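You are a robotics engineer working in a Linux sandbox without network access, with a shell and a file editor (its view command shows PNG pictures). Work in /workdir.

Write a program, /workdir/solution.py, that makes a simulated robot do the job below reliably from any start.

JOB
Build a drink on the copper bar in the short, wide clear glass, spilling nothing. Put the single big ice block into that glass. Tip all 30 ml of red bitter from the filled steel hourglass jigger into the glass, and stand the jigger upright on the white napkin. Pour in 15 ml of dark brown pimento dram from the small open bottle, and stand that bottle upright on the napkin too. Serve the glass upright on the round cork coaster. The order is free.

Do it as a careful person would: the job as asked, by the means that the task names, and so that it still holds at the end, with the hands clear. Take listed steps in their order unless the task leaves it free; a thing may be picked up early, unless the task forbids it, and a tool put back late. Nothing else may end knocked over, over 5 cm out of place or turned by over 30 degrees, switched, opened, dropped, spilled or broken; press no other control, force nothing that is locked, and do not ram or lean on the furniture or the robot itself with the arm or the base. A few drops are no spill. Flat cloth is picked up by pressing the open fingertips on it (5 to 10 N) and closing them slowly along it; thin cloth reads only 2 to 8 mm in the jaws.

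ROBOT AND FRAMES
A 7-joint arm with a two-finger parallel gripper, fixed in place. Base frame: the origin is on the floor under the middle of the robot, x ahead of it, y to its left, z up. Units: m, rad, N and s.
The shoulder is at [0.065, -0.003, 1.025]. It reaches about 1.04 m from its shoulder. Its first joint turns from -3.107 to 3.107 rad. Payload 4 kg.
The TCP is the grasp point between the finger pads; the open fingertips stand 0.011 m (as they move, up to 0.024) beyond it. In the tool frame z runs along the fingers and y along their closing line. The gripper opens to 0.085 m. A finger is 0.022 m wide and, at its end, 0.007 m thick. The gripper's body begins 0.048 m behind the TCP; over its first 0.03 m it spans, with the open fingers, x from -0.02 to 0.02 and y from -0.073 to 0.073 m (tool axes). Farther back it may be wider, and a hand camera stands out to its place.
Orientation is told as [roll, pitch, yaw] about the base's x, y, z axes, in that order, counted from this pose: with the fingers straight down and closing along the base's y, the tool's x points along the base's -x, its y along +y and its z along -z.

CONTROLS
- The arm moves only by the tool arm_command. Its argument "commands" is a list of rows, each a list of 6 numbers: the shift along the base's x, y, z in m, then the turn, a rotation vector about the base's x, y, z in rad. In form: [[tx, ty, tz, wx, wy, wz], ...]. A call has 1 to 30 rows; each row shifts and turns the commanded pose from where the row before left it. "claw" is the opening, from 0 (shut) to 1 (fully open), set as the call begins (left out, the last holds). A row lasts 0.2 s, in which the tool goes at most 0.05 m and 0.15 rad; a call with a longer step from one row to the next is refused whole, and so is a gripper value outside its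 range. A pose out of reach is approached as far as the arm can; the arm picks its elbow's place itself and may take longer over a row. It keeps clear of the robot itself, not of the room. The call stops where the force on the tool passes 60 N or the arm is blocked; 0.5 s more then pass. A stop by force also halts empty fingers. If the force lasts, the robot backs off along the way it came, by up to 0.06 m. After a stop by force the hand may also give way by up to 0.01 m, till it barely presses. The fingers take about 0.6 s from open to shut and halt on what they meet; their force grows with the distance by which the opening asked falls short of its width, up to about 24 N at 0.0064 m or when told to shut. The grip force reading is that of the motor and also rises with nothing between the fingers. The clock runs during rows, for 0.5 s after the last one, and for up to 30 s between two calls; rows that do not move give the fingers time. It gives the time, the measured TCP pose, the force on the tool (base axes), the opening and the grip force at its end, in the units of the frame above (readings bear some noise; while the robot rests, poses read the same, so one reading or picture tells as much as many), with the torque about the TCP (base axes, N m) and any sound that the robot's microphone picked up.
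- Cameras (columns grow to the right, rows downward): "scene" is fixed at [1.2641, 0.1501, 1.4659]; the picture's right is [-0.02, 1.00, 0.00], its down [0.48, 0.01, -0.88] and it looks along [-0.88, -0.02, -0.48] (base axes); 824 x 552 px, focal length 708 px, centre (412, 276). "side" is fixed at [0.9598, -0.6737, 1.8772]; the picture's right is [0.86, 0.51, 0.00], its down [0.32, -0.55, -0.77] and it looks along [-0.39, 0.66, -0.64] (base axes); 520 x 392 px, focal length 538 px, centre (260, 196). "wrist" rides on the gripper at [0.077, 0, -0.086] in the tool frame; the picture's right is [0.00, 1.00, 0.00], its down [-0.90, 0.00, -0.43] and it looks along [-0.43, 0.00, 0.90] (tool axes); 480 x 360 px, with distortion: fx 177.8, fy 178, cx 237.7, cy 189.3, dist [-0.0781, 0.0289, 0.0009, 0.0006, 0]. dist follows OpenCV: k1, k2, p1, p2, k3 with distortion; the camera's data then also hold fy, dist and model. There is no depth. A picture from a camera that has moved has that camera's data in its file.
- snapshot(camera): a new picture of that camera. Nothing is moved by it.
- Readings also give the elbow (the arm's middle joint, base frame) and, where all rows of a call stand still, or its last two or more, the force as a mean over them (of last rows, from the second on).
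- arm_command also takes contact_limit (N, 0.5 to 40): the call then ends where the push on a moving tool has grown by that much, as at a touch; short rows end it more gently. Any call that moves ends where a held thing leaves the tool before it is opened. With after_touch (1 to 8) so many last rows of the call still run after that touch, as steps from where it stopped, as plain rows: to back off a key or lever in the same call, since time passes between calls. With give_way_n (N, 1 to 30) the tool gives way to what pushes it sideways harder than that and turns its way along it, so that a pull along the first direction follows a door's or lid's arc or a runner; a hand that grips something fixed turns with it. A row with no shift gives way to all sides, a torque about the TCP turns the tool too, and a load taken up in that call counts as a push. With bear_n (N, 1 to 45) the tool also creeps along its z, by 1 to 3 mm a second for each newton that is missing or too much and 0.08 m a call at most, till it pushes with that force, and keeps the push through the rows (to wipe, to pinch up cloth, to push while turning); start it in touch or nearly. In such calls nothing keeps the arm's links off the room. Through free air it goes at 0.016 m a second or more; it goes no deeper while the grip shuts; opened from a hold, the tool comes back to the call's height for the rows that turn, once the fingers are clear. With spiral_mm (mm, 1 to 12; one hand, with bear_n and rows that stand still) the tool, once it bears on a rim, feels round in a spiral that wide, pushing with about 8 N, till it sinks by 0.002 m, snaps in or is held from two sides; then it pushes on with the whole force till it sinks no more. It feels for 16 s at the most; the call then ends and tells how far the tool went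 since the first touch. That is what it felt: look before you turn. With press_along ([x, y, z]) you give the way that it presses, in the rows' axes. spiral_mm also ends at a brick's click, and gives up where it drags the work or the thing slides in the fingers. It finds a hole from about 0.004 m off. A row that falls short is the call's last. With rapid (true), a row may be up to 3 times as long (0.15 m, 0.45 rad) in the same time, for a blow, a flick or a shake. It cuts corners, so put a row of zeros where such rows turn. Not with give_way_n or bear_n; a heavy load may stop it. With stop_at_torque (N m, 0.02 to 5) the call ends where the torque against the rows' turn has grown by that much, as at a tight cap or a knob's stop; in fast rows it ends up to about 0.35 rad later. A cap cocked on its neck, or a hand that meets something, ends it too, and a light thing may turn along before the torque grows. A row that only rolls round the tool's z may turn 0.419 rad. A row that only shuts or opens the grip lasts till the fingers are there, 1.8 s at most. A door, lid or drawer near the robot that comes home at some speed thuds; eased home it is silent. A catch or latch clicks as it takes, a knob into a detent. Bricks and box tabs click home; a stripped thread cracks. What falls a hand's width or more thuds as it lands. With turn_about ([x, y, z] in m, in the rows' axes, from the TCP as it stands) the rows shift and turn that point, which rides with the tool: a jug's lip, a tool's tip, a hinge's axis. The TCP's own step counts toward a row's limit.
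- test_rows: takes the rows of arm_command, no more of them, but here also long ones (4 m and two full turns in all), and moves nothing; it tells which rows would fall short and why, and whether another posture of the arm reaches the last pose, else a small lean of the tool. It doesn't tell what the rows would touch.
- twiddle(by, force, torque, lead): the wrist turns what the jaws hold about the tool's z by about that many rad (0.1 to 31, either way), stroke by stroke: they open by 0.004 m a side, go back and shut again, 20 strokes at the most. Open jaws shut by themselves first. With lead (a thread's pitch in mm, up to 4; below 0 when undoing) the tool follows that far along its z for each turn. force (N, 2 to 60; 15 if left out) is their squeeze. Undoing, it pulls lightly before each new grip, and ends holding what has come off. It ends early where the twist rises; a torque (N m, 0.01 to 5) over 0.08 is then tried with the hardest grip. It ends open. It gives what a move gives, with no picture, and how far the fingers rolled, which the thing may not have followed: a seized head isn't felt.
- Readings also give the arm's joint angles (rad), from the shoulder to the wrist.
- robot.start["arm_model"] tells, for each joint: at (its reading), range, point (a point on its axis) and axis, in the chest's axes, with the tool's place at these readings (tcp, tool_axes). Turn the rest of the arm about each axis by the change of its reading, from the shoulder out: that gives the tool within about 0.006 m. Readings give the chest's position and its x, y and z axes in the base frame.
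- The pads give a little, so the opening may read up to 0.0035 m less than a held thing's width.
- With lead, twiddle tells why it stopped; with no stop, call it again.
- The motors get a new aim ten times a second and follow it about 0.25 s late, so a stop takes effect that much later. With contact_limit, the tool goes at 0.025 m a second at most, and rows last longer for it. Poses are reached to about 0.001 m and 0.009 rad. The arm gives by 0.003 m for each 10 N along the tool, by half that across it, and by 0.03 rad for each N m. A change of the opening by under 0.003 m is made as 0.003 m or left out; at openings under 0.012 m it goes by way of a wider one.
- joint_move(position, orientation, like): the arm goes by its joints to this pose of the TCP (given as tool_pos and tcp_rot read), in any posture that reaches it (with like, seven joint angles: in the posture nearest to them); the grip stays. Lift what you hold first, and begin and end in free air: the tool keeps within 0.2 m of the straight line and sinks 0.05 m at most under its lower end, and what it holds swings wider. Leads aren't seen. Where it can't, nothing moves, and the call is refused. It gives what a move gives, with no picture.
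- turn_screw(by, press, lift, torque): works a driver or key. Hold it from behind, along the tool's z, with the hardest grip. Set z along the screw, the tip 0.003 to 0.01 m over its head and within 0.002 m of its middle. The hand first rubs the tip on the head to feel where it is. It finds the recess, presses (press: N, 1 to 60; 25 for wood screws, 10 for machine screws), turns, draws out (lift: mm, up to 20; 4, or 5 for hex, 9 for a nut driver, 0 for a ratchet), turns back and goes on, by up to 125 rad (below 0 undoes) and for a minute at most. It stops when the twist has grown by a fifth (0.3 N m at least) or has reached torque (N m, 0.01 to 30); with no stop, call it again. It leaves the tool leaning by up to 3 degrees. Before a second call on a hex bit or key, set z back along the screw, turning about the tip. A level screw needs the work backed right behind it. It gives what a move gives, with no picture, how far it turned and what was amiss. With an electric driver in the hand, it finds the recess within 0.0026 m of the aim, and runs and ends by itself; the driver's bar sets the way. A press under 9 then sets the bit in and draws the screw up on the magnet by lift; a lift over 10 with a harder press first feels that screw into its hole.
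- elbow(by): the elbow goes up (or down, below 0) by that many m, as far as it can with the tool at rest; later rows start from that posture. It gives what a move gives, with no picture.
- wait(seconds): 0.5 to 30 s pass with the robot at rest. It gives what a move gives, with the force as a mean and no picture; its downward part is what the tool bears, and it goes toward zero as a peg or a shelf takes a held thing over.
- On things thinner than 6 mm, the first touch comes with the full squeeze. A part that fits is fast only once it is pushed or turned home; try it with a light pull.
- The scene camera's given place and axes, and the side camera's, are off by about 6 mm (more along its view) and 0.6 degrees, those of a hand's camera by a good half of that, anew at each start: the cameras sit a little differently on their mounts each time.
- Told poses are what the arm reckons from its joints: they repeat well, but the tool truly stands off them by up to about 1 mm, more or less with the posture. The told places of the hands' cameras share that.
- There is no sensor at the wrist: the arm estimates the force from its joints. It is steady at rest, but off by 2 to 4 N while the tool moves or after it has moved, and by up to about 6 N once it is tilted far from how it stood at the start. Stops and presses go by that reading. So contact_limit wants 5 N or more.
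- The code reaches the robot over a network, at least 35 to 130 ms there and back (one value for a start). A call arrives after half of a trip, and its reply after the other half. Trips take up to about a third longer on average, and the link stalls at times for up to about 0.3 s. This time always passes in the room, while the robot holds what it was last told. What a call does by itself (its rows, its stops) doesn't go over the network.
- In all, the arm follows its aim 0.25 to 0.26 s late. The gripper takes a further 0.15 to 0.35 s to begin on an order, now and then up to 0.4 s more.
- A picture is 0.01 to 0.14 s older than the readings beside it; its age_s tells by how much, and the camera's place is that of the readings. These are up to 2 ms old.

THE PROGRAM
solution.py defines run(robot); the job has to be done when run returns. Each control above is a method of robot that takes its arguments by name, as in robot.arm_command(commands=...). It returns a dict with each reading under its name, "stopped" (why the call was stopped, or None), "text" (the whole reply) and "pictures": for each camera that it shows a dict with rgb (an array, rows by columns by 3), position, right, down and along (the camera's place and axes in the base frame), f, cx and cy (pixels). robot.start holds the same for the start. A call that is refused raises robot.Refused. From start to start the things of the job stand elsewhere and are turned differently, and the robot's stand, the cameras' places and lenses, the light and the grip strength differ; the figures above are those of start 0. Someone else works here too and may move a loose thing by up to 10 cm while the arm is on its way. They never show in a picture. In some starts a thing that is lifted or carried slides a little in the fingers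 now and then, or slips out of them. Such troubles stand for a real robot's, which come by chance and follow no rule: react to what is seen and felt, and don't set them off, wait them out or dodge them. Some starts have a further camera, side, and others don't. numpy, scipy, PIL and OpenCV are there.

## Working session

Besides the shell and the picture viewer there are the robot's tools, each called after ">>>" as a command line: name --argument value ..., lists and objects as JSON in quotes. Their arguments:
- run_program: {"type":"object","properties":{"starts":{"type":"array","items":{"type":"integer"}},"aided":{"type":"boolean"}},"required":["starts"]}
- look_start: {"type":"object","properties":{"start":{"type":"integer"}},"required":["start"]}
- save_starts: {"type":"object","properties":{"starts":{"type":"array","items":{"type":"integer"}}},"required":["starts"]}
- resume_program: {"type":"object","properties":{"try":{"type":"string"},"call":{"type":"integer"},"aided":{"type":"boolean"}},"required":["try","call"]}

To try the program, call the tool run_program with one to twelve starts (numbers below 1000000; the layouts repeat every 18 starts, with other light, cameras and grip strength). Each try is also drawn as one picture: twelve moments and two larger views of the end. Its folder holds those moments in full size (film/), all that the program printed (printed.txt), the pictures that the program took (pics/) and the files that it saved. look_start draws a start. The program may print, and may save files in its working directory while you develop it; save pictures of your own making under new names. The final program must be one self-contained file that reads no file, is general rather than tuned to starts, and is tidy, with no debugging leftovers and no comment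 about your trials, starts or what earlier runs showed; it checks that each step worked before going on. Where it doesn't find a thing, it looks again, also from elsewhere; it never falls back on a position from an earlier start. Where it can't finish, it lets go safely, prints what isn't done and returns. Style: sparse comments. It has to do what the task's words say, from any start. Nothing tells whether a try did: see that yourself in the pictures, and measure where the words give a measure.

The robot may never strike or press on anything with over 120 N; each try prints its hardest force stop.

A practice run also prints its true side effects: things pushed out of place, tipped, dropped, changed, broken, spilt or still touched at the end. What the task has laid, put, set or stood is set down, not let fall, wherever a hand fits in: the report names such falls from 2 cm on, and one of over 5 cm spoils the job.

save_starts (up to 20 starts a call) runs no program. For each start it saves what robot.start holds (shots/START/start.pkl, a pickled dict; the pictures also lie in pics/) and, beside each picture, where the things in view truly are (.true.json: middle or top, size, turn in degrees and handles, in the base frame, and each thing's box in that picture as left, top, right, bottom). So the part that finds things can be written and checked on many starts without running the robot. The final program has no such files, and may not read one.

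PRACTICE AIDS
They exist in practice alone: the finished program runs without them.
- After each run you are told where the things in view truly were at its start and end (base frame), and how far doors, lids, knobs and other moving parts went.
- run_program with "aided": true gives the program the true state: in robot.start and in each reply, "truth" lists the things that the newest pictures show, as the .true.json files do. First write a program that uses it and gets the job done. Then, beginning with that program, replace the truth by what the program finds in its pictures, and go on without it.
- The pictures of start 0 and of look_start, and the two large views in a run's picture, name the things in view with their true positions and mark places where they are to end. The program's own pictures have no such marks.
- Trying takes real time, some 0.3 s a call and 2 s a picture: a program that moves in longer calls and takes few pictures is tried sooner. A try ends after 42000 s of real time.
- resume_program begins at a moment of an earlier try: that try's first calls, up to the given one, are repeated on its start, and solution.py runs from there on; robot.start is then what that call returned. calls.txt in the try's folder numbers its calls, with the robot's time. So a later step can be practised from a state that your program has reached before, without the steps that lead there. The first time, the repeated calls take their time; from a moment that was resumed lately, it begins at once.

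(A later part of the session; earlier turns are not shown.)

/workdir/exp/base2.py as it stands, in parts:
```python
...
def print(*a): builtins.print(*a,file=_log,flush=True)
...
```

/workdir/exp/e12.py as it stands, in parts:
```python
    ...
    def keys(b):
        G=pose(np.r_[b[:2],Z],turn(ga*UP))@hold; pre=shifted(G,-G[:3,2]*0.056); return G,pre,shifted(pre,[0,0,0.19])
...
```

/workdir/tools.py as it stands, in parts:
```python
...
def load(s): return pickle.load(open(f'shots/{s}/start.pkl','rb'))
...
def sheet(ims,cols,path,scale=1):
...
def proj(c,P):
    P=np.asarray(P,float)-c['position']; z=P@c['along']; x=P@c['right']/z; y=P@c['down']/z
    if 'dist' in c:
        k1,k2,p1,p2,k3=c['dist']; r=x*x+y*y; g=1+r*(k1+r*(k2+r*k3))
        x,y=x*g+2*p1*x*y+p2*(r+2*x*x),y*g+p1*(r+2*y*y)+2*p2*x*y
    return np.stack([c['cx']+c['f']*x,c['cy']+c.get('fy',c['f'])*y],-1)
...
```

>>> run_program --starts '[18,20,22,23,25,27,29,30,31,32,34,35]' --aided true

```text
start 18: the program ran to its end; ended at 175 s after 128 calls; force stops 0; side effects: none; picture: runs/018_start18/film.png
truly, at the start (base frame, m): ice block middle [0.704, 0.167, 0.976], turned -93.0 degrees; rocks glass top [0.421, 0.162, 0.957], turned 90.0 degrees; jigger middle [0.375, 0.298, 1.006], turned 153.0 degrees; rocks glass middle [0.421, 0.162, 0.986], turned 90.0 degrees; folded napkin middle [0.627, 0.427, 0.948], turned -83.0 degrees; pimento dram bottle middle [0.489, -0.184, 1.04], turned 33.0 degrees; coaster middle [0.52, 0.02, 0.948], turned 166.0 degrees; tall jigger middle [0.342, -0.302, 1.013], turned 90.0 degrees; mixing tin middle [0.378, 0.046, 1.009], turned 90.0 degrees; torch igniter middle [0.315, -0.388, 1.104], slid to -0.0 (shut 0.0, open 0.004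); torch gas knob middle [0.315, -0.373, 1.076], turned to 0.0 degrees (shut 0.0, open 90.0); wide jigger middle [0.356, -0.36, 1.005], turned 90.0 degrees; bar torch middle [0.315, -0.44, 1.025], turned 90.0 degrees; ice cube middle [0.609, -0.186, 0.962], turned 158.0 degrees; ice cube middle [0.609, -0.233, 0.962], turned -153.0 degrees; red bitter bottle middle [0.49, -0.45, 1.093], turned 102.0 degrees
truly, at the end (base frame, m): ice block middle [0.704, 0.167, 0.976], turned -93.0 degrees; rocks glass top [0.421, 0.162, 0.957], turned 90.0 degrees; jigger middle [0.375, 0.298, 1.006], turned 153.0 degrees; rocks glass middle [0.421, 0.162, 0.986], turned 90.0 degrees; folded napkin middle [0.627, 0.427, 0.948], turned -83.0 degrees; pimento dram bottle middle [0.489, -0.184, 1.04], turned 33.0 degrees; coaster middle [0.52, 0.02, 0.948], turned 166.0 degrees; shaker lid middle [0.434, 0.478, 1.082], turned 90.0 degrees; medium shaker tin middle [0.325, 0.457, 1.03], turned 90.0 degrees; mixing tin middle [0.378, 0.046, 1.009], turned 90.0 degrees; cobbler shaker middle [0.435, 0.478, 0.998], turned 90.0 degrees; cut mixing glass middle [0.325, 0.554, 1.013], turned 90.0 degrees; large shaker tin middle [0.403, 0.58, 1.034], turned 90.0 degrees; salt tube cap middle [0.365, 0.647, 1.026], turned 90.0 degrees; dropper cap middle [0.415, 0.641, 1.005], turned 90.0 degrees; dropper cap middle [0.455, 0.644, 1.005], turned 110.0 degrees
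truly, parts that move: torch igniter slides from 0 (shut) to 4 (open) mm: -0 at the start, -0 to -0 on the way, -0 at the end; torch gas knob turns from 0 (shut) to 90 (open) degrees: 0 at the start, 0 to 0 on the way, 0 at the end

start 20: the program ran to its end; ended at 172 s after 128 calls; force stops 0; side effects: none; picture: runs/018_start20/film.png
truly, at the start (base frame, m): ice block middle [0.65, 0.03, 0.976], turned 90.0 degrees; rocks glass top [0.496, 0.022, 0.957], turned 104.0 degrees; jigger middle [0.47, 0.238, 1.006], turned 80.0 degrees; rocks glass middle [0.496, 0.022, 0.986], turned 104.0 degrees; folded napkin middle [0.759, 0.248, 0.948], turned -88.0 degrees; pimento dram bottle middle [0.598, -0.334, 1.04], turned 20.0 degrees; coaster middle [0.63, -0.07, 0.948], turned 90.0 degrees; mixing tin middle [0.478, -0.053, 1.009], turned 90.0 degrees; medium shaker tin middle [0.425, 0.357, 1.03], turned 90.0 degrees; shaker lid middle [0.534, 0.378, 1.082], turned 90.0 degrees; cobbler shaker middle [0.535, 0.378, 0.998], turned 90.0 degrees
truly, at the end (base frame, m): ice block middle [0.65, 0.03, 0.976], turned 90.0 degrees; rocks glass top [0.496, 0.022, 0.957], turned 104.0 degrees; jigger middle [0.47, 0.238, 1.006], turned 80.0 degrees; rocks glass middle [0.496, 0.022, 0.986], turned 104.0 degrees; folded napkin middle [0.759, 0.248, 0.948], turned -88.0 degrees; pimento dram bottle middle [0.598, -0.334, 1.04], turned 20.0 degrees; coaster middle [0.63, -0.07, 0.948], turned 90.0 degrees; shaker lid middle [0.534, 0.378, 1.082], turned 90.0 degrees; medium shaker tin middle [0.425, 0.357, 1.03], turned 90.0 degrees; cobbler shaker middle [0.535, 0.378, 0.998], turned 90.0 degrees; cut mixing glass middle [0.425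, 0.454, 1.013], turned 90.0 degrees; large shaker tin middle [0.503, 0.48, 1.034], turned 90.0 degrees; mixing tin middle [0.478, -0.053, 1.009], turned 90.0 degrees; salt tube cap middle [0.465, 0.547, 1.026], turned 90.0 degrees; dropper cap middle [0.515, 0.541, 1.005], turned 90.0 degrees; dropper cap middle [0.555, 0.544, 1.005], turned 110.0 degrees
truly, parts that move: torch igniter slides from 0 (shut) to 4 (open) mm: -0 at the start, -0 to -0 on the way, -0 at the end; torch gas knob turns from 0 (shut) to 90 (open) degrees: 0 at the start, 0 to 0 on the way, 0 at the end

start 22: the program ran to its end; ended at 175 s after 128 calls; force stops 0; side effects: none; picture: runs/018_start22/film.png
truly, at the start (base frame, m): ice block middle [0.697, 0.127, 0.976], turned 93.0 degrees; rocks glass top [0.462, 0.204, 0.957], turned -78.0 degrees; jigger middle [0.519, 0.282, 1.006], turned -143.0 degrees; rocks glass middle [0.462, 0.204, 0.986], turned -78.0 degrees; folded napkin middle [0.689, 0.331, 0.948], turned 18.0 degrees; pimento dram bottle middle [0.54, -0.263, 1.04], turned -122.0 degrees; coaster middle [0.571, 0.072, 0.948], turned -40.0 degrees; mixing tin middle [0.428, -0.003, 1.009], turned 90.0 degrees; tall jigger middle [0.392, -0.352, 1.013], turned 90.0 degrees; torch gas knob middle [0.365, -0.423, 1.076], turned to 0.0 degrees (shut 0.0, open 90.0); torch igniter middle [0.365, -0.438, 1.104], slid to -0.0 (shut 0.0, open 0.004); wide jigger middle [0.406, -0.41, 1.005], turned 90.0 degrees; ice cube middle [0.659, -0.236, 0.962], turned 158.0 degrees; bar torch middle [0.365, -0.49, 1.025], turned 90.0 degrees; red bitter bottle cap middle [0.54, -0.5, 1.235], turned 102.0 degrees; ice cube middle [0.659, -0.283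, 0.962], turned -153.0 degrees
truly, at the end (base frame, m): ice block middle [0.697, 0.127, 0.976], turned 93.0 degrees; rocks glass top [0.462, 0.204, 0.957], turned -78.0 degrees; jigger middle [0.519, 0.282, 1.006], turned -143.0 degrees; rocks glass middle [0.462, 0.204, 0.986], turned -78.0 degrees; folded napkin middle [0.689, 0.331, 0.948], turned 18.0 degrees; pimento dram bottle middle [0.54, -0.263, 1.04], turned -122.0 degrees; coaster middle [0.571, 0.072, 0.948], turned -40.0 degrees; shaker lid middle [0.484, 0.428, 1.082], turned 90.0 degrees; medium shaker tin middle [0.375, 0.407, 1.03], turned 90.0 degrees; cobbler shaker middle [0.485, 0.428, 0.998], turned 90.0 degrees; large shaker tin middle [0.453, 0.53, 1.034], turned 90.0 degrees; cut mixing glass middle [0.375, 0.504, 1.013], turned 90.0 degrees; mixing tin middle [0.428, -0.003, 1.009], turned 90.0 degrees; dropper cap middle [0.465, 0.591, 1.005], turned 90.0 degrees; dropper cap middle [0.505, 0.594, 1.005], turned 110.0 degrees; salt tube cap middle [0.415, 0.597, 1.026], turned 90.0 degrees
truly, parts that move: torch gas knob turns from 0 (shut) to 90 (open) degrees: 0 at the start, 0 to 0 on the way, 0 at the end; torch igniter slides from 0 (shut) to 4 (open) mm: -0 at the start, -0 to -0 on the way, -0 at the end

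start 23: the program ran to its end; ended at 160 s after 128 calls; force stops 0; side effects: none; picture: runs/018_start23/film.png
truly, at the start (base frame, m): ice block middle [0.574, 0.034, 0.976], turned -150.0 degrees; rocks glass top [0.471, 0.062, 0.957], turned 90.0 degrees; jigger middle [0.405, 0.227, 1.006], turned -139.0 degrees; rocks glass middle [0.471, 0.062, 0.986], turned 90.0 degrees; folded napkin middle [0.698, 0.242, 0.948], turned 38.0 degrees; pimento dram bottle middle [0.55, -0.2, 1.04], turned 90.0 degrees; coaster middle [0.58, -0.07, 0.948], turned 90.0 degrees; medium shaker tin middle [0.375, 0.357, 1.03], turned 90.0 degrees; shaker lid middle [0.484, 0.378, 1.082], turned 90.0 degrees; cut mixing glass middle [0.375, 0.454, 1.013], turned 90.0 degrees; large shaker tin middle [0.453, 0.48, 1.034], turned 90.0 degrees; cobbler shaker middle [0.485, 0.378, 0.998], turned 90.0 degrees; salt tube cap middle [0.415, 0.547, 1.026], turned 90.0 degrees; dropper cap middle [0.465, 0.541, 1.005], turned 90.0 degrees; dropper cap middle [0.505, 0.544, 1.005], turned 110.0 degrees; dropper bottle middle [0.465, 0.541, 0.985], turned 90.0 degrees
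truly, at the end (base frame, m): ice block middle [0.574, 0.034, 0.976], turned -150.0 degrees; rocks glass top [0.471, 0.062, 0.957], turned 90.0 degrees; jigger middle [0.405, 0.227, 1.006], turned -139.0 degrees; rocks glass middle [0.471, 0.062, 0.986], turned 90.0 degrees; folded napkin middle [0.698, 0.242, 0.948], turned 38.0 degrees; pimento dram bottle middle [0.55, -0.2, 1.04], turned 90.0 degrees; coaster middle [0.58, -0.07, 0.948], turned 90.0 degrees; medium shaker tin middle [0.375, 0.357, 1.03], turned 90.0 degrees; shaker lid middle [0.484, 0.378, 1.082], turned 90.0 degrees; cobbler shaker middle [0.485, 0.378, 0.998], turned 90.0 degrees; cut mixing glass middle [0.375, 0.454, 1.013], turned 90.0 degrees; large shaker tin middle [0.453, 0.48, 1.034], turned 90.0 degrees; mixing tin middle [0.428, -0.053, 1.009], turned 90.0 degrees; salt tube cap middle [0.415, 0.547, 1.026], turned 90.0 degrees; dropper cap middle [0.465, 0.541, 1.005], turned 90.0 degrees; dropper cap middle [0.505, 0.544, 1.005], turned 110.0 degrees
truly, parts that move: torch gas knob turns from 0 (shut) to 90 (open) degrees: 0 at the start, 0 to 0 on the way, 0 at the end; torch igniter slides from 0 (shut) to 4 (open) mm: -0 at the start, -0 to -0 on the way, -0 at the end

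start 25: the program ran to its end; ended at 175 s after 131 calls; force stops 0; side effects: none; picture: runs/018_start25/film.png
truly, at the start (base frame, m): ice block middle [0.687, 0.143, 0.976], turned 59.0 degrees; rocks glass top [0.416, 0.172, 0.957], turned -77.0 degrees; jigger middle [0.412, 0.341, 1.006], turned 162.0 degrees; rocks glass middle [0.416, 0.172, 0.986], turned -77.0 degrees; folded napkin middle [0.624, 0.34, 0.948], turned -168.0 degrees; pimento dram bottle middle [0.498, -0.176, 1.04], turned -78.0 degrees; coaster middle [0.499, -0.037, 0.948], turned -95.0 degrees; medium shaker tin middle [0.325, 0.407, 1.03], turned 90.0 degrees; shaker lid middle [0.434, 0.428, 1.082], turned 90.0 degrees; mixing tin middle [0.378, -0.004, 1.009], turned 90.0 degrees; cobbler shaker middle [0.435, 0.428, 0.998], turned 90.0 degrees; cut mixing glass middle [0.325, 0.504, 1.013], turned 90.0 degrees; large shaker tin middle [0.403, 0.53, 1.034], turned 90.0 degrees; salt tube cap middle [0.365, 0.597, 1.026], turned 90.0 degrees; dropper cap middle [0.415, 0.591, 1.005], turned 90.0 degrees
truly, at the end (base frame, m): ice block middle [0.687, 0.143, 0.976], turned 59.0 degrees; rocks glass top [0.416, 0.172, 0.957], turned -77.0 degrees; jigger middle [0.412, 0.341, 1.006], turned 162.0 degrees; rocks glass middle [0.416, 0.172, 0.986], turned -77.0 degrees; folded napkin middle [0.624, 0.34, 0.948], turned -168.0 degrees; pimento dram bottle middle [0.498, -0.176, 1.04], turned -78.0 degrees; coaster middle [0.499, -0.037, 0.948], turned -95.0 degrees; shaker lid middle [0.434, 0.428, 1.082], turned 90.0 degrees; medium shaker tin middle [0.325, 0.407, 1.03], turned 90.0 degrees; cobbler shaker middle [0.435, 0.428, 0.998], turned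 90.0 degrees; large shaker tin middle [0.403, 0.53, 1.034], turned 90.0 degrees; cut mixing glass middle [0.325, 0.504, 1.013], turned 90.0 degrees; salt tube cap middle [0.365, 0.597, 1.026], turned 90.0 degrees; dropper cap middle [0.415, 0.591, 1.005], turned 90.0 degrees; dropper cap middle [0.455, 0.594, 1.005], turned 110.0 degrees; dropper cap middle [0.494, 0.595, 1.005], turned 130.0 degrees
truly, parts that move: torch gas knob turns from 0 (shut) to 90 (open) degrees: 0 at the start, 0 to 0 on the way, 0 at the end; torch igniter slides from 0 (shut) to 4 (open) mm: -0 at the start, -0 to -0 on the way, -0 at the end

start 27: the program ran to its end; ended at 158 s after 128 calls; force stops 0; side effects: none; picture: runs/018_start27/film.png
truly, at the start (base frame, m): ice block middle [0.563, 0.037, 0.976], turned 151.0 degrees; jigger middle [0.441, 0.187, 1.006], turned -39.0 degrees; rocks glass middle [0.525, 0.132, 0.987], turned -18.0 degrees; folded napkin middle [0.682, 0.34, 0.948], turned 44.0 degrees; pimento dram bottle middle [0.555, -0.337, 1.04], turned -87.0 degrees; coaster middle [0.579, -0.13, 0.948], turned 15.0 degrees; mixing tin middle [0.428, -0.053, 1.009], turned 90.0 degrees; medium shaker tin middle [0.375, 0.357, 1.03], turned 90.0 degrees; shaker lid middle [0.484, 0.378, 1.082], turned 90.0 degrees
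truly, at the end (base frame, m): ice block middle [0.563, 0.037, 0.976], turned 151.0 degrees; rocks glass top [0.525, 0.132, 0.957], turned -18.0 degrees; jigger middle [0.441, 0.187, 1.006], turned -39.0 degrees; rocks glass middle [0.525, 0.132, 0.987], turned -18.0 degrees; folded napkin middle [0.682, 0.34, 0.948], turned 44.0 degrees; pimento dram bottle middle [0.555, -0.337, 1.04], turned -87.0 degrees; coaster middle [0.579, -0.13, 0.948], turned 15.0 degrees; shaker lid middle [0.484, 0.378, 1.082], turned 90.0 degrees; medium shaker tin middle [0.375, 0.357, 1.03], turned 90.0 degrees; mixing tin middle [0.428, -0.053, 1.009], turned 90.0 degrees; cobbler shaker middle [0.485, 0.378, 0.998], turned 90.0 degrees; large shaker tin middle [0.453, 0.48, 1.034], turned 90.0 degrees; cut mixing glass middle [0.375, 0.454, 1.013], turned 90.0 degrees; salt tube cap middle [0.415, 0.547, 1.026], turned 90.0 degrees; dropper cap middle [0.465, 0.541, 1.005], turned 90.0 degrees; dropper cap middle [0.505, 0.544, 1.005], turned 110.0 degrees
truly, parts that move: torch gas knob turns from 0 (shut) to 90 (open) degrees: 0 at the start, 0 to 0 on the way, 0 at the end; torch igniter slides from 0 (shut) to 4 (open) mm: -0 at the start, -0 to -0 on the way, -0 at the end

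start 29: the program ran to its end; ended at 156 s after 128 calls; force stops 0; side effects: none; picture: runs/018_start29/film.png
truly, at the start (base frame, m): ice block middle [0.55, 0.08, 0.976], turned 90.0 degrees; rocks glass top [0.421, 0.112, 0.957], turned 90.0 degrees; jigger middle [0.354, 0.116, 1.006], turned 123.0 degrees; rocks glass middle [0.421, 0.112, 0.986], turned 90.0 degrees; folded napkin middle [0.641, 0.302, 0.948], turned -157.0 degrees; pimento dram bottle middle [0.5, -0.15, 1.04], turned 90.0 degrees; coaster middle [0.53, -0.02, 0.948], turned 90.0 degrees; tall jigger middle [0.342, -0.352, 1.013], turned 90.0 degrees; torch igniter middle [0.315, -0.438, 1.104], slid to -0.0 (shut 0.0, open 0.004); torch gas knob middle [0.315, -0.423, 1.076], turned to 0.0 degrees (shut 0.0, open 90.0); mixing tin middle [0.378, -0.004, 1.009], turned 90.0 degrees; wide jigger middle [0.356, -0.41, 1.005], turned 90.0 degrees; bar torch middle [0.315, -0.49, 1.025], turned 90.0 degrees; red bitter bottle cap middle [0.49, -0.5, 1.235], turned 102.0 degrees; red bitter bottle middle [0.49, -0.5, 1.093], turned 102.0 degrees; ice cube middle [0.609, -0.236, 0.962], turned 158.0 degrees
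truly, at the end (base frame, m): ice block middle [0.55, 0.08, 0.976], turned 90.0 degrees; rocks glass top [0.421, 0.112, 0.957], turned 90.0 degrees; jigger middle [0.354, 0.116, 1.006], turned 123.0 degrees; rocks glass middle [0.421, 0.112, 0.986], turned 90.0 degrees; folded napkin middle [0.641, 0.302, 0.948], turned -157.0 degrees; pimento dram bottle middle [0.5, -0.15, 1.04], turned 90.0 degrees; coaster middle [0.53, -0.02, 0.948], turned 90.0 degrees; mixing tin middle [0.378, -0.004, 1.009], turned 90.0 degrees; medium shaker tin middle [0.325, 0.407, 1.03], turned 90.0 degrees; shaker lid middle [0.434, 0.428, 1.082], turned 90.0 degrees; cobbler shaker middle [0.435, 0.428, 0.998], turned 90.0 degrees
truly, parts that move: torch igniter slides from 0 (shut) to 4 (open) mm: -0 at the start, -0 to -0 on the way, -0 at the end; torch gas knob turns from 0 (shut) to 90 (open) degrees: 0 at the start, 0 to 0 on the way, 0 at the end

start 30: the program ran to its end; ended at 170 s after 131 calls; force stops 0; side effects: none; picture: runs/018_start30/film.png
truly, at the start (base frame, m): ice block middle [0.605, 0.059, 0.976], turned 159.0 degrees; rocks glass top [0.471, 0.062, 0.957], turned 90.0 degrees; jigger middle [0.402, 0.179, 1.006], turned -87.0 degrees; rocks glass middle [0.471, 0.062, 0.986], turned 90.0 degrees; folded napkin middle [0.688, 0.281, 0.948], turned 38.0 degrees; pimento dram bottle middle [0.55, -0.2, 1.04], turned 90.0 degrees; coaster middle [0.58, -0.07, 0.948], turned 90.0 degrees; medium shaker tin middle [0.375, 0.357, 1.03], turned 90.0 degrees; shaker lid middle [0.484, 0.378, 1.082], turned 90.0 degrees; cut mixing glass middle [0.375, 0.454, 1.013], turned 90.0 degrees; large shaker tin middle [0.454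, 0.48, 1.034], turned 90.0 degrees; cobbler shaker middle [0.485, 0.378, 0.998], turned 90.0 degrees; salt tube cap middle [0.415, 0.546, 1.026], turned 90.0 degrees; dropper cap middle [0.465, 0.541, 1.005], turned 90.0 degrees; salt tube middle [0.415, 0.546, 0.989], turned 90.0 degrees; dropper cap middle [0.505, 0.544, 1.005], turned 110.0 degrees
truly, at the end (base frame, m): ice block middle [0.605, 0.059, 0.976], turned 159.0 degrees; rocks glass top [0.471, 0.062, 0.957], turned 90.0 degrees; jigger middle [0.402, 0.179, 1.006], turned -87.0 degrees; rocks glass middle [0.471, 0.062, 0.986], turned 90.0 degrees; folded napkin middle [0.688, 0.281, 0.948], turned 38.0 degrees; pimento dram bottle middle [0.55, -0.2, 1.04], turned 90.0 degrees; coaster middle [0.58, -0.07, 0.948], turned 90.0 degrees; medium shaker tin middle [0.375, 0.357, 1.03], turned 90.0 degrees; shaker lid middle [0.484, 0.378, 1.082], turned 90.0 degrees; mixing tin middle [0.428, -0.054, 1.009], turned 90.0 degrees; cobbler shaker middle [0.485, 0.378, 0.998], turned 90.0 degrees; cut mixing glass middle [0.375, 0.454, 1.013], turned 90.0 degrees; large shaker tin middle [0.454, 0.48, 1.034], turned 90.0 degrees; salt tube cap middle [0.415, 0.546, 1.026], turned 90.0 degrees; dropper cap middle [0.465, 0.541, 1.005], turned 90.0 degrees
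truly, parts that move: torch igniter slides from 0 (shut) to 4 (open) mm: -0 at the start, -0 to -0 on the way, -0 at the end; torch gas knob turns from 0 (shut) to 90 (open) degrees: 0 at the start, 0 to 0 on the way, 0 at the end

start 31: the program ran to its end; ended at 166 s after 128 calls; force stops 0; side effects: none; picture: runs/018_start31/film.png
truly, at the start (base frame, m): ice block middle [0.528, 0.126, 0.976], turned 17.0 degrees; rocks glass top [0.412, 0.268, 0.957], turned 48.0 degrees; jigger middle [0.308, 0.326, 1.006], turned 66.0 degrees; rocks glass middle [0.412, 0.268, 0.986], turned 48.0 degrees; folded napkin middle [0.65, 0.462, 0.948], turned -112.0 degrees; pimento dram bottle middle [0.474, -0.333, 1.04], turned -157.0 degrees; coaster middle [0.53, 0.03, 0.948], turned 90.0 degrees; medium shaker tin middle [0.325, 0.457, 1.03], turned 90.0 degrees; shaker lid middle [0.434, 0.478, 1.082], turned 90.0 degrees; cut mixing glass middle [0.325, 0.554, 1.013], turned 90.0 degrees; cobbler shaker middle [0.435, 0.478, 0.998], turned 90.0 degrees; large shaker tin middle [0.403, 0.58, 1.034], turned 90.0 degrees; mixing tin middle [0.378, 0.046, 1.009], turned 90.0 degrees; salt tube cap middle [0.365, 0.647, 1.026], turned 90.0 degrees; salt tube middle [0.365, 0.647, 0.989], turned 90.0 degrees; dropper cap middle [0.415, 0.641, 1.005], turned 90.0 degrees
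truly, at the end (base frame, m): ice block middle [0.528, 0.126, 0.976], turned 17.0 degrees; rocks glass top [0.412, 0.268, 0.957], turned 48.0 degrees; jigger middle [0.308, 0.326, 1.006], turned 66.0 degrees; rocks glass middle [0.412, 0.268, 0.986], turned 48.0 degrees; folded napkin middle [0.65, 0.462, 0.948], turned -112.0 degrees; pimento dram bottle middle [0.474, -0.333, 1.04], turned -157.0 degrees; coaster middle [0.53, 0.03, 0.948], turned 90.0 degrees; medium shaker tin middle [0.325, 0.457, 1.03], turned 90.0 degrees; shaker lid middle [0.434, 0.478, 1.082], turned 90.0 degrees; cobbler shaker middle [0.435, 0.478, 0.998], turned 90.0 degrees; cut mixing glass middle [0.325, 0.554, 1.013], turned 90.0 degrees; mixing tin middle [0.378, 0.046, 1.009], turned 90.0 degrees; large shaker tin middle [0.403, 0.58, 1.034], turned 90.0 degrees; salt tube cap middle [0.365, 0.647, 1.026], turned 90.0 degrees; dropper cap middle [0.415, 0.641, 1.005], turned 90.0 degrees; dropper cap middle [0.455, 0.644, 1.005], turned 110.0 degrees
truly, parts that move: torch igniter slides from 0 (shut) to 4 (open) mm: -0 at the start, -0 to -0 on the way, -0 at the end; torch gas knob turns from 0 (shut) to 90 (open) degrees: 0 at the start, 0 to 0 on the way, 0 at the end

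start 32: the program ran to its end; ended at 169 s after 131 calls; force stops 0; side effects: none; picture: runs/018_start32/film.png
truly, at the start (base frame, m): ice block middle [0.65, 0.13, 0.976], turned 90.0 degrees; rocks glass top [0.521, 0.162, 0.957], turned 90.0 degrees; jigger middle [0.457, 0.314, 1.006], turned -117.0 degrees; rocks glass middle [0.521, 0.162, 0.986], turned 90.0 degrees; folded napkin middle [0.733, 0.381, 0.948], turned 37.0 degrees; pimento dram bottle middle [0.599, -0.134, 1.04], turned -88.0 degrees; coaster middle [0.63, 0.03, 0.948], turned 90.0 degrees; medium shaker tin middle [0.425, 0.457, 1.03], turned 90.0 degrees; shaker lid middle [0.534, 0.478, 1.082], turned 90.0 degrees; cut mixing glass middle [0.425, 0.554, 1.013], turned 90.0 degrees; mixing tin middle [0.478, 0.046, 1.009], turned 90.0 degrees; cobbler shaker middle [0.535, 0.478, 0.998], turned 90.0 degrees; large shaker tin middle [0.504, 0.58, 1.034], turned 90.0 degrees
truly, at the end (base frame, m): ice block middle [0.65, 0.13, 0.976], turned 90.0 degrees; rocks glass top [0.521, 0.162, 0.957], turned 90.0 degrees; jigger middle [0.457, 0.314, 1.006], turned -117.0 degrees; rocks glass middle [0.521, 0.162, 0.986], turned 90.0 degrees; folded napkin middle [0.733, 0.381, 0.948], turned 37.0 degrees; pimento dram bottle middle [0.599, -0.134, 1.04], turned -88.0 degrees; coaster middle [0.63, 0.03, 0.948], turned 90.0 degrees; medium shaker tin middle [0.425, 0.457, 1.03], turned 90.0 degrees; shaker lid middle [0.534, 0.478, 1.082], turned 90.0 degrees; cobbler shaker middle [0.535, 0.478, 0.998], turned 90.0 degrees; mixing tin middle [0.478, 0.046, 1.009], turned 90.0 degrees; cut mixing glass middle [0.425, 0.554, 1.013], turned 90.0 degrees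; large shaker tin middle [0.504, 0.58, 1.034], turned 90.0 degrees; salt tube cap middle [0.465, 0.646, 1.026], turned 90.0 degrees; dropper cap middle [0.515, 0.641, 1.005], turned 90.0 degrees; dropper cap middle [0.555, 0.644, 1.005], turned 110.0 degrees
truly, parts that move: torch igniter slides from 0 (shut) to 4 (open) mm: -0 at the start, -0 to -0 on the way, -0 at the end; torch gas knob turns from 0 (shut) to 90 (open) degrees: 0 at the start, 0 to 0 on the way, 0 at the end

start 34: the program ran to its end; ended at 163 s after 128 calls; force stops 0; side effects: none; picture: runs/018_start34/film.png
truly, at the start (base frame, m): ice block middle [0.612, 0.115, 0.976], turned 96.0 degrees; jigger middle [0.449, 0.219, 1.006], turned 109.0 degrees; rocks glass middle [0.521, 0.162, 0.986], turned 90.0 degrees; folded napkin middle [0.743, 0.322, 0.948], turned 130.0 degrees; pimento dram bottle middle [0.592, -0.17, 1.04], turned 151.0 degrees; coaster middle [0.62, 0.007, 0.948], turned -3.0 degrees; mixing tin middle [0.478, 0.047, 1.009], turned 90.0 degrees; tall jigger middle [0.442, -0.302, 1.013], turned 90.0 degrees; torch gas knob middle [0.415, -0.373, 1.076], turned to 0.0 degrees (shut 0.0, open 90.0); torch igniter middle [0.415, -0.388, 1.104], slid to -0.0 (shut 0.0, open 0.004); wide jigger middle [0.456, -0.36, 1.005], turned 90.0 degrees
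truly, at the end (base frame, m): ice block middle [0.612, 0.115, 0.976], turned 96.0 degrees; rocks glass top [0.521, 0.162, 0.957], turned 90.0 degrees; jigger middle [0.449, 0.219, 1.006], turned 109.0 degrees; rocks glass middle [0.521, 0.162, 0.986], turned 90.0 degrees; folded napkin middle [0.743, 0.322, 0.948], turned 130.0 degrees; pimento dram bottle middle [0.592, -0.17, 1.04], turned 151.0 degrees; coaster middle [0.62, 0.007, 0.948], turned -3.0 degrees; mixing tin middle [0.478, 0.047, 1.009], turned 90.0 degrees; medium shaker tin middle [0.425, 0.457, 1.03], turned 90.0 degrees; shaker lid middle [0.534, 0.478, 1.082], turned 90.0 degrees; cobbler shaker middle [0.535, 0.478, 0.998], turned 90.0 degrees; cut mixing glass middle [0.425, 0.554, 1.013], turned 90.0 degrees; large shaker tin middle [0.503, 0.58, 1.034], turned 90.0 degrees
truly, parts that move: torch gas knob turns from 0 (shut) to 90 (open) degrees: 0 at the start, 0 to 0 on the way, 0 at the end; torch igniter slides from 0 (shut) to 4 (open) mm: -0 at the start, -0 to -0 on the way, -0 at the end

start 35: the program ran to its end; ended at 161 s after 128 calls; force stops 0; side effects: none; picture: runs/018_start35/film.png
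truly, at the start (base frame, m): ice block middle [0.682, 0.086, 0.976], turned -46.0 degrees; rocks glass top [0.521, 0.062, 0.957], turned 90.0 degrees; jigger middle [0.45, 0.255, 1.006], turned 98.0 degrees; rocks glass middle [0.521, 0.062, 0.986], turned 90.0 degrees; folded napkin middle [0.719, 0.271, 0.948], turned -133.0 degrees; pimento dram bottle middle [0.585, -0.359, 1.04], turned 74.0 degrees; coaster middle [0.605, -0.13, 0.948], turned 62.0 degrees; medium shaker tin middle [0.425, 0.357, 1.03], turned 90.0 degrees; shaker lid middle [0.534, 0.378, 1.082], turned 90.0 degrees; cobbler shaker middle [0.535, 0.378, 0.998], turned 90.0 degrees; mixing tin middle [0.478, -0.054, 1.009], turned 90.0 degrees; cut mixing glass middle [0.425, 0.454, 1.013], turned 90.0 degrees; large shaker tin middle [0.504, 0.48, 1.034], turned 90.0 degrees; salt tube cap middle [0.465, 0.546, 1.026], turned 90.0 degrees; dropper cap middle [0.515, 0.541, 1.005], turned 90.0 degrees; dropper cap middle [0.555, 0.544, 1.005], turned 110.0 degrees
truly, at the end (base frame, m): ice block middle [0.682, 0.086, 0.976], turned -46.0 degrees; rocks glass top [0.521, 0.062, 0.957], turned 90.0 degrees; jigger middle [0.45, 0.255, 1.006], turned 98.0 degrees; rocks glass middle [0.521, 0.062, 0.986], turned 90.0 degrees; folded napkin middle [0.719, 0.271, 0.948], turned -133.0 degrees; pimento dram bottle middle [0.585, -0.359, 1.04], turned 74.0 degrees; coaster middle [0.605, -0.13, 0.948], turned 62.0 degrees; medium shaker tin middle [0.425, 0.357, 1.03], turned 90.0 degrees; shaker lid middle [0.534, 0.378, 1.082], turned 90.0 degrees; cobbler shaker middle [0.535, 0.378, 0.998], turned 90.0 degrees; cut mixing glass middle [0.425, 0.454, 1.013], turned 90.0 degrees; large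 shaker tin middle [0.504, 0.48, 1.034], turned 90.0 degrees; salt tube cap middle [0.465, 0.546, 1.026], turned 90.0 degrees; mixing tin middle [0.478, -0.054, 1.009], turned 90.0 degrees; dropper cap middle [0.515, 0.541, 1.005], turned 90.0 degrees; dropper cap middle [0.555, 0.544, 1.005], turned 110.0 degrees
truly, parts that move: torch igniter slides from 0 (shut) to 4 (open) mm: -0 at the start, -0 to -0 on the way, -0 at the end; torch gas knob turns from 0 (shut) to 90 (open) degrees: 0 at the start, 0 to 0 on the way, 0 at the end
```

```bash
cd /workdir && cat > dev.py <<'E'
import pickle,numpy as np,cv2,time,sys
from tools import *
np.set_printoptions(precision=4,suppress=True,linewidth=200)
DS=[18,20,22,23,25,27,29,30,31,32,34,35]
def data(s,run='018'): return pickle.load(open(f'runs/{run}_start{s}/out.pkl','rb'))
def wrist(s): return [p for p in data(s) if p['cam']=='wrist']
E
python - <<'E'
from dev import *
W=wrist(18); print(len(W)); print(W[3].keys(), W[3]['read'].keys()); print(W[-1]['truth']['rocks glass'], W[-1]['truth']['folded napkin'],W[-1]['truth']['ice block'])
ims=[]
for p in W:
    im=p['rgb'].copy(); cv2.putText(im,str(p['tag']),(5,20),0,0.7,(0,255,0),2); ims.append(im)
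sheet(ims[:24],6,'v/a.png',0.65); sheet(ims[24:],6,'v/b.png',0.65)
E
tail -3 runs/018_start18/log.txt
```

```text
42
dict_keys(['position', 'right', 'down', 'along', 'f', 'cx', 'cy', 'fy', 'dist', 'model', 'age_s', 'rgb', 'tag', 'cam', 'read', 'truth']) dict_keys(['stopped', 't', 'tool_pos', 'tcp_rot', 'force', 'mean force', 'wrist_torque', 'width', 'gripper_force', 'joint angles', 'elbow', "joints allow a turn about the tool's z of", 'chest position', 'chest axes'])
{'name': 'rocks glass', 'centre': [0.421, 0.162, 0.986], 'size': [0.077, 0.075, 0.083], 'yaw': 90.0, 'tilt': 0, 'foot_top_z': [0.945, 1.028]} {'name': 'folded napkin', 'centre': [0.627, 0.427, 0.948], 'size': [0.2, 0.2, 0.006], 'yaw': -83.0, 'tilt': 0, 'foot_top_z': [0.945, 0.952]} {'name': 'ice block', 'centre': [0.704, 0.167, 0.976], 'size': [0.046, 0.046, 0.062], 'yaw': -93.0, 'tilt': 0, 'foot_top_z': [0.945, 1.007]}
jm t 164.1 [0.384 0.148 1.24 ] err [ 0.  -0.   0.   2.8 -2.2  4. ] F [1.6, -1.4, -0.7] w 0.0851 0.1 q [ 0.65 -0.16  0.15  1.45  0.07  1.46 -0.12] []
jm t 170.0 [0.344 0.272 1.24 ] err [ 0.1 -0.9  0.1  2.3 -5.9 -3.6] F [0.0, -2.5, -0.5] w 0.0851 0.1 q [ 0.76 -0.06 -0.04  1.37  0.05  1.45 -0.13] []
215.6657736301422
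```

View /workdir/v/a.png

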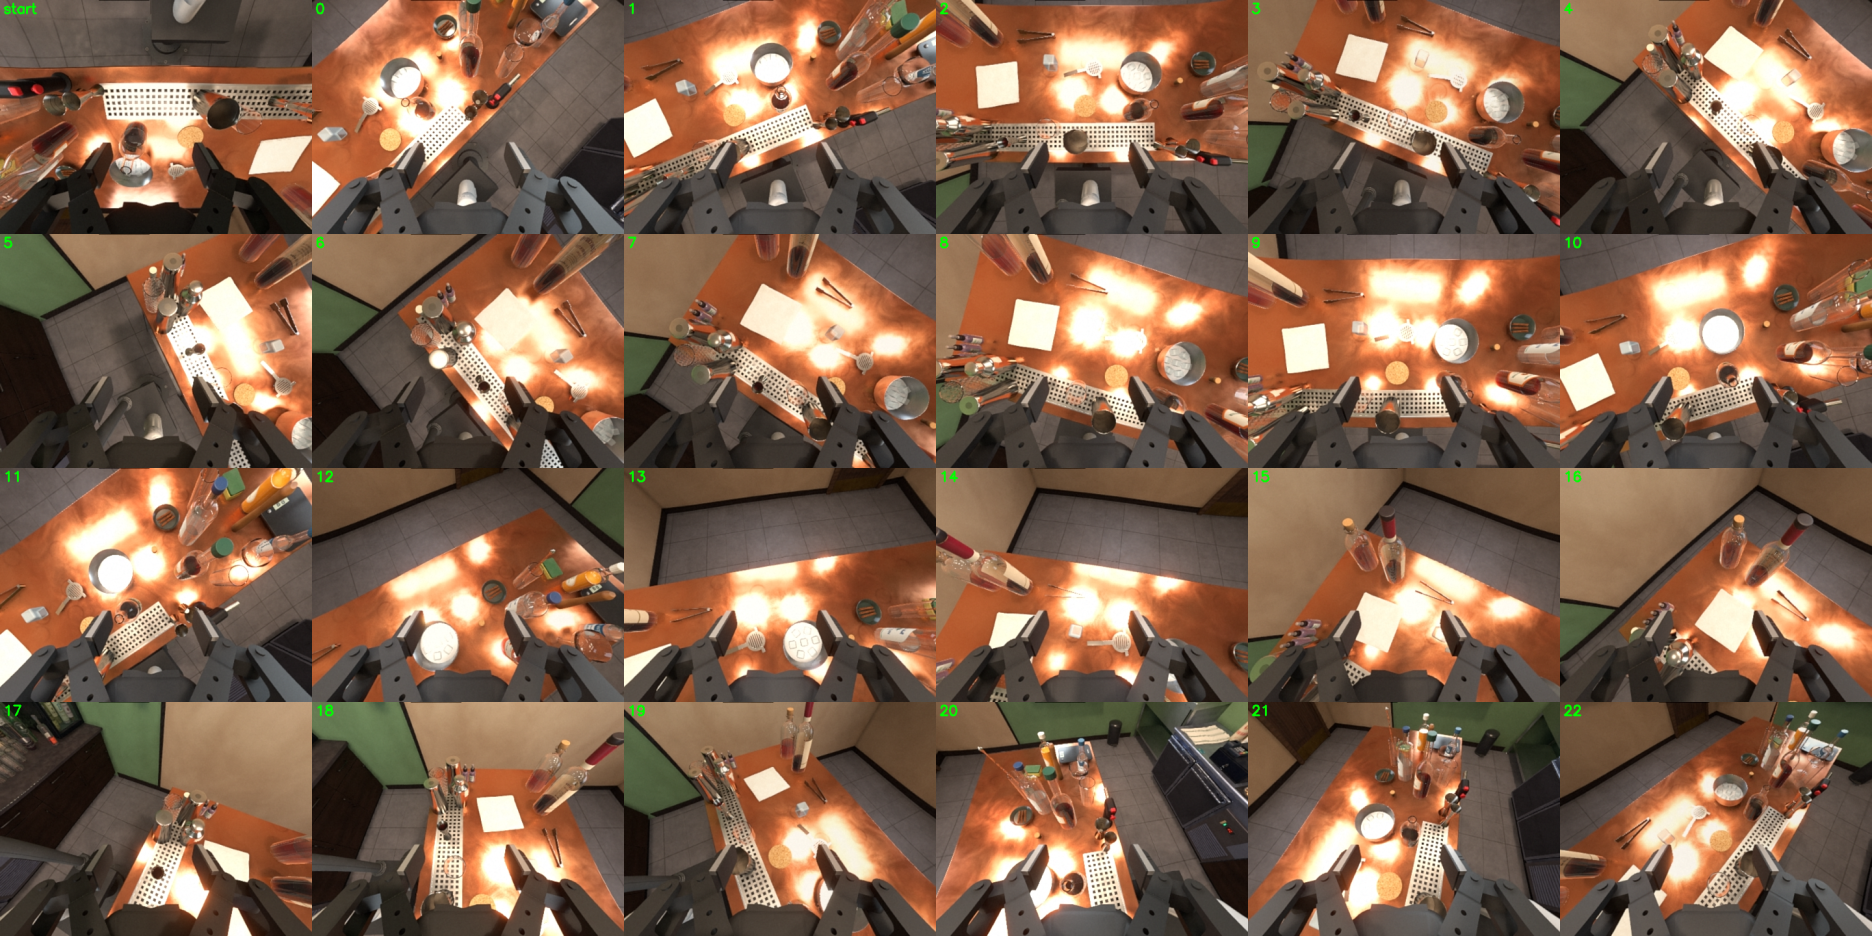

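View /workdir/v/b.png

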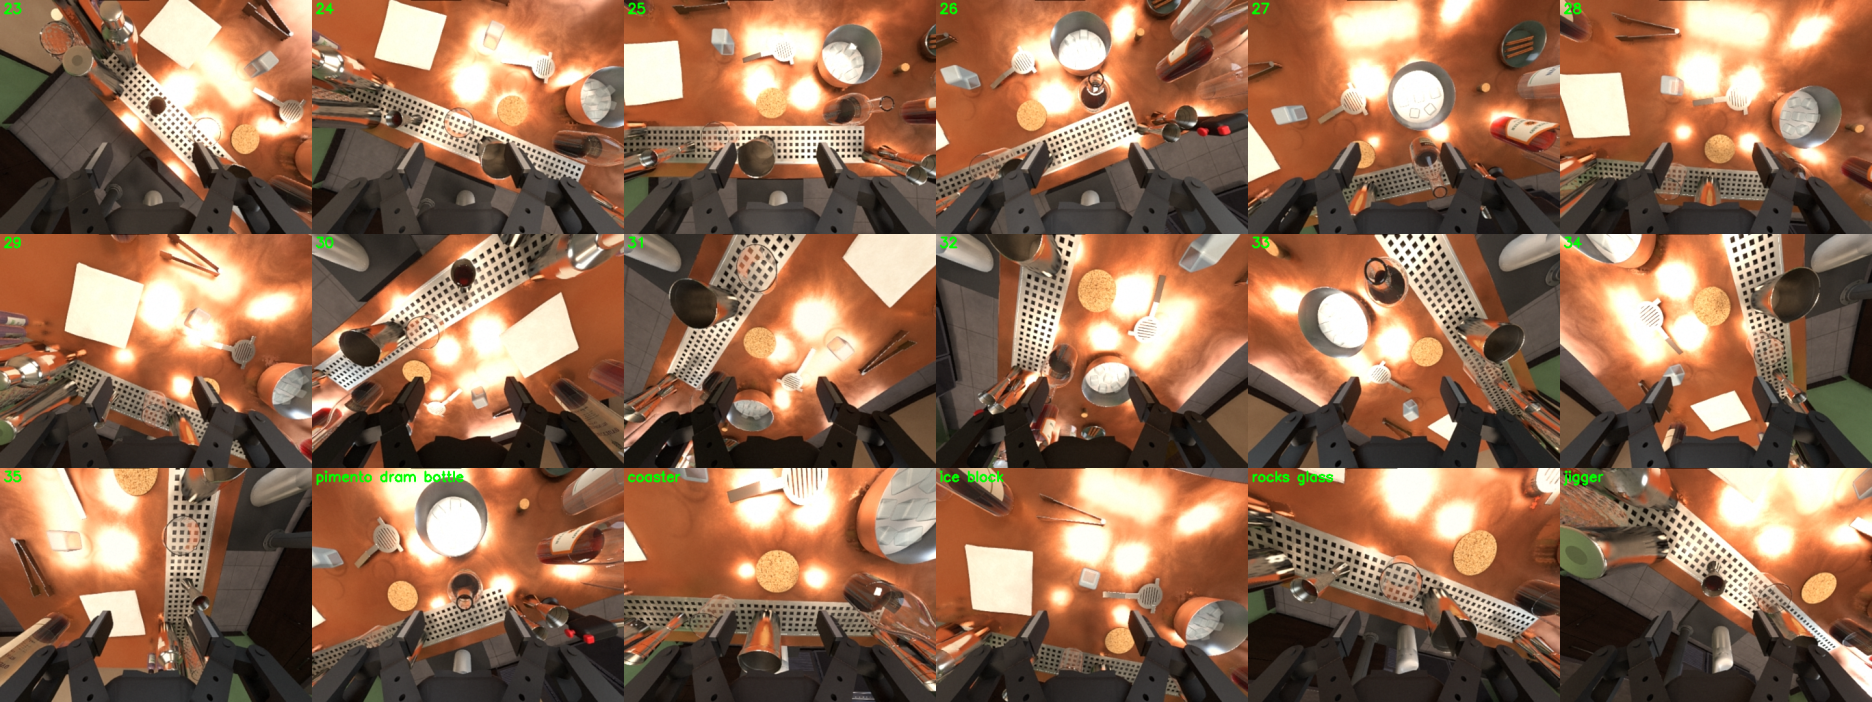

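```bash
cd /workdir && cat >> dev.py <<'E'
def handmask(W):
    G=np.array([cv2.cvtColor(p['rgb'],cv2.COLOR_RGB2GRAY) for p in W]).astype(np.float32)
    return G
def warp(p,img,xs,ys,z,interp=cv2.INTER_LINEAR):
    X,Y=np.meshgrid(xs,ys,indexing='ij'); P=np.stack([X,Y,np.full_like(X,z)],-1)
    d=(P-p['position'])@p['along']; uv=proj(p,P).astype(np.float32)
    r2=((P-p['position'])**2).sum(-1)/d**2-1
    uv[(d<0.02)|(r2>4)]=-100
    return cv2.remap(img,uv[...,0],uv[...,1],interp,borderValue=0),uv
E
python - <<'E'
from dev import *
ims=[]
for s in DS[:6]:
    W=wrist(s)[1:37]
    A=np.array([p['rgb'] for p in W]).astype(np.float32)
    ims.append((255*(np.median(A,0)/255)**0.6).astype(np.uint8))
sheet(ims,3,'v/a.png',1.2)
E
```

```text
(no output)
```

View /workdir/v/a.png

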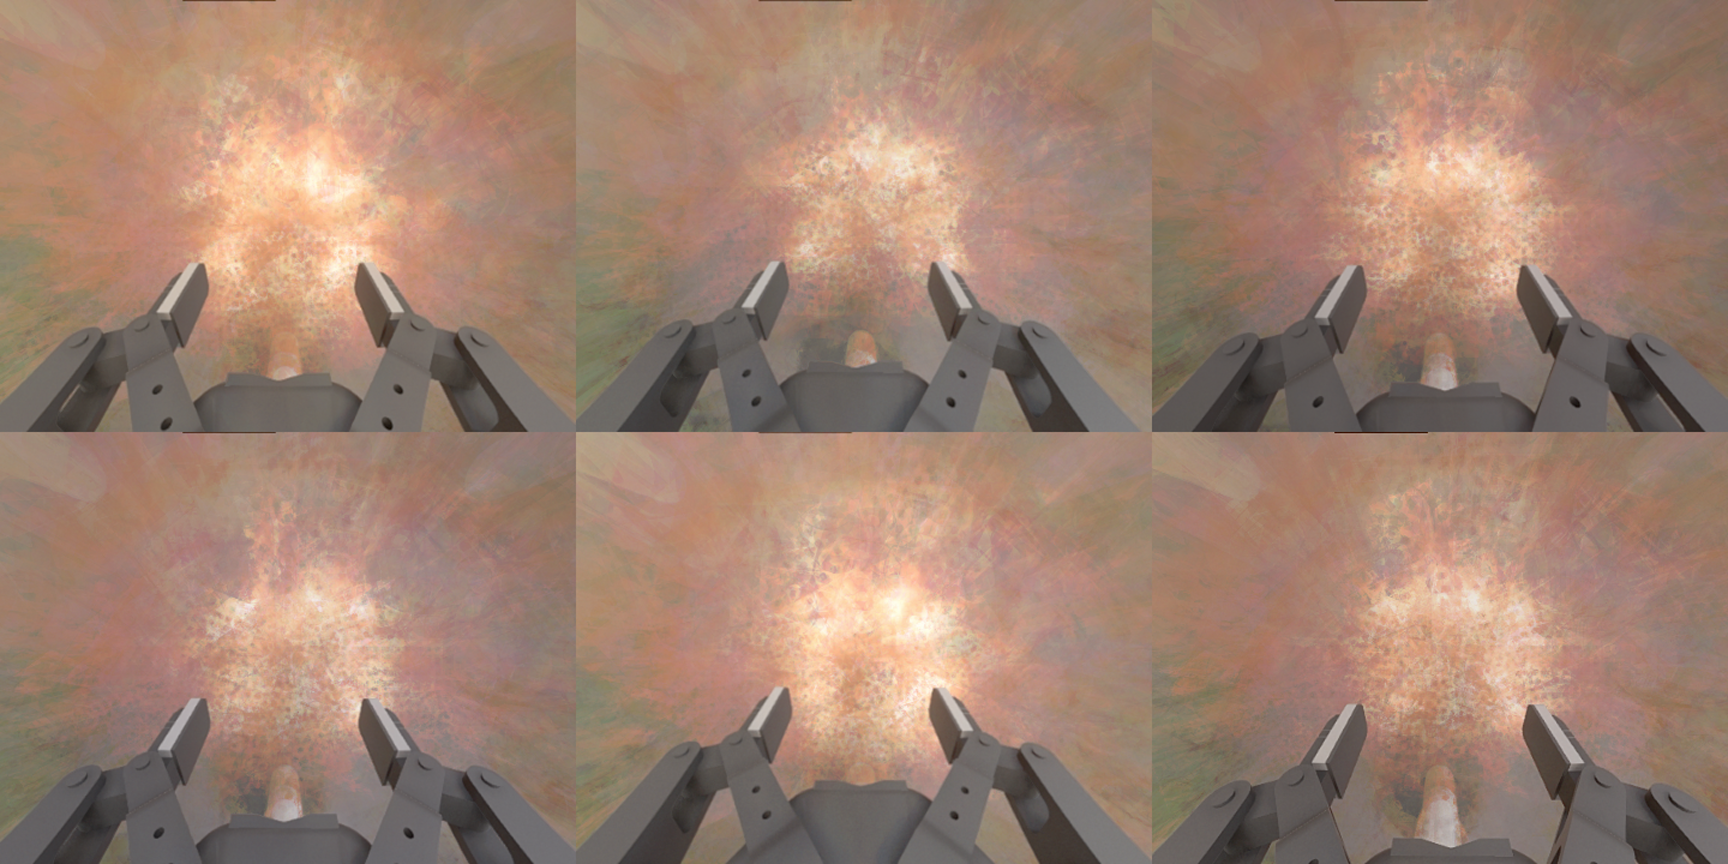

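```bash
cd /workdir && cat >> dev.py <<'E'
from scipy.spatial.transform import Rotation
from scipy import ndimage, optimize
norm=np.linalg.norm; Z=0.945
def toolpose(r):
    T=np.eye(4); T[:3,:3]=Rotation.from_euler('xyz',r['tcp_rot']).as_matrix()@np.diag([-1.,1,-1]); T[:3,3]=r['tool_pos']; return T
def rays(p):
    h,w=p['rgb'].shape[:2]; uv=np.stack(np.meshgrid(np.arange(w),np.arange(h)),-1).astype(np.float32)
    K=np.array([[p['f'],0,p['cx']],[0,p.get('fy',p['f']),p['cy']],[0,0,1]])
    xy=cv2.undistortPointsIter(uv.reshape(-1,1,2),K,np.array(p.get('dist',[0]*5),float),None,None,(3,30,1e-6)).reshape(h,w,2)
    return np.dstack([xy,np.ones((h,w))])
def hand(p):
    T=toolpose(p['read']); C=np.array([p['right'],p['down'],p['along']]).T
    d=rays(p)@(T[:3,:3].T@C).T; o=T[:3,:3].T@(p['position']-T[:3,3]); m=np.zeros(d.shape[:2],bool); w=p['read']['width']/2
    for x in (0.016,0,-0.014):
        t=(x-o[0])/np.minimum(d[...,0],-1e-6); y=np.abs(o[1]+t*d[...,1]); z=o[2]+t*d[...,2]
        m|=(z<0.016)&(y>w-0.005-np.maximum(0,-0.022-z)*0.8)&(y<w+0.014+np.maximum(0,-0.012-z)*1.0)|(z<-0.045)&(y<0.09)
    m[:3]=1
    return m
E
python - <<'E'
from dev import *
ims=[]
for s in DS:
    W=wrist(s)[1:37]
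    A=np.array([p['rgb'] for p in W]).astype(np.float32)
    im=(255*(np.median(A,0)/255)**0.6).astype(np.uint8); m=hand(W[0]); im[m^ndimage.binary_erosion(m)]=(0,255,0)
    ims.append(im[150:]); p=W[0]; T=toolpose(p['read']); print(s,T[:3,:3].T@(p['position']-T[:3,3]),T[:3,:3].T@p['along'],p['f'],p['cx'],p['cy'],p['dist'][:2])
sheet(ims,4,'v/a.png',1)
E
```

```text
18 [ 0.075  -0.0008 -0.0865] [-0.431   0.0003  0.9024] 177.8 237.7 189.3 [-0.0781  0.0289]
20 [ 0.0754 -0.0003 -0.0867] [-0.4305  0.0004  0.9026] 177.8 237.7 189.3 [-0.0781  0.0289]
22 [ 0.0774 -0.0012 -0.0853] [-0.4318  0.0007  0.902 ] 177.8 237.7 189.3 [-0.0781  0.0289]
23 [ 0.0781  0.0008 -0.0849] [-0.4308 -0.0006  0.9025] 177.8 237.7 189.3 [-0.0781  0.0289]
25 [ 0.0746  0.0003 -0.0843] [-0.431   0.0036  0.9023] 177.8 237.7 189.3 [-0.0781  0.0289]
27 [ 0.0771  0.0013 -0.0854] [-0.4289  0.0007  0.9033] 177.8 237.7 189.3 [-0.0781  0.0289]
29 [ 0.0778 -0.0008 -0.0851] [-0.4305  0.0016  0.9026] 177.8 237.7 189.3 [-0.0781  0.0289]
30 [ 0.076  -0.0013 -0.086 ] [-0.4297  0.0012  0.903 ] 177.8 237.7 189.3 [-0.0781  0.0289]
31 [ 0.0769  0.0015 -0.0852] [-0.4301 -0.002   0.9028] 177.8 237.7 189.3 [-0.0781  0.0289]
32 [ 0.0757  0.0001 -0.0864] [-0.4322  0.0009  0.9018] 177.8 237.7 189.3 [-0.0781  0.0289]
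34 [ 0.0763 -0.0014 -0.086 ] [-0.4294 -0.0017  0.9031] 177.8 237.7 189.3 [-0.0781  0.0289]
35 [ 0.0776  0.001  -0.0854] [-0.4299 -0.0004  0.9029] 177.8 237.7 189.3 [-0.0781  0.0289]
```

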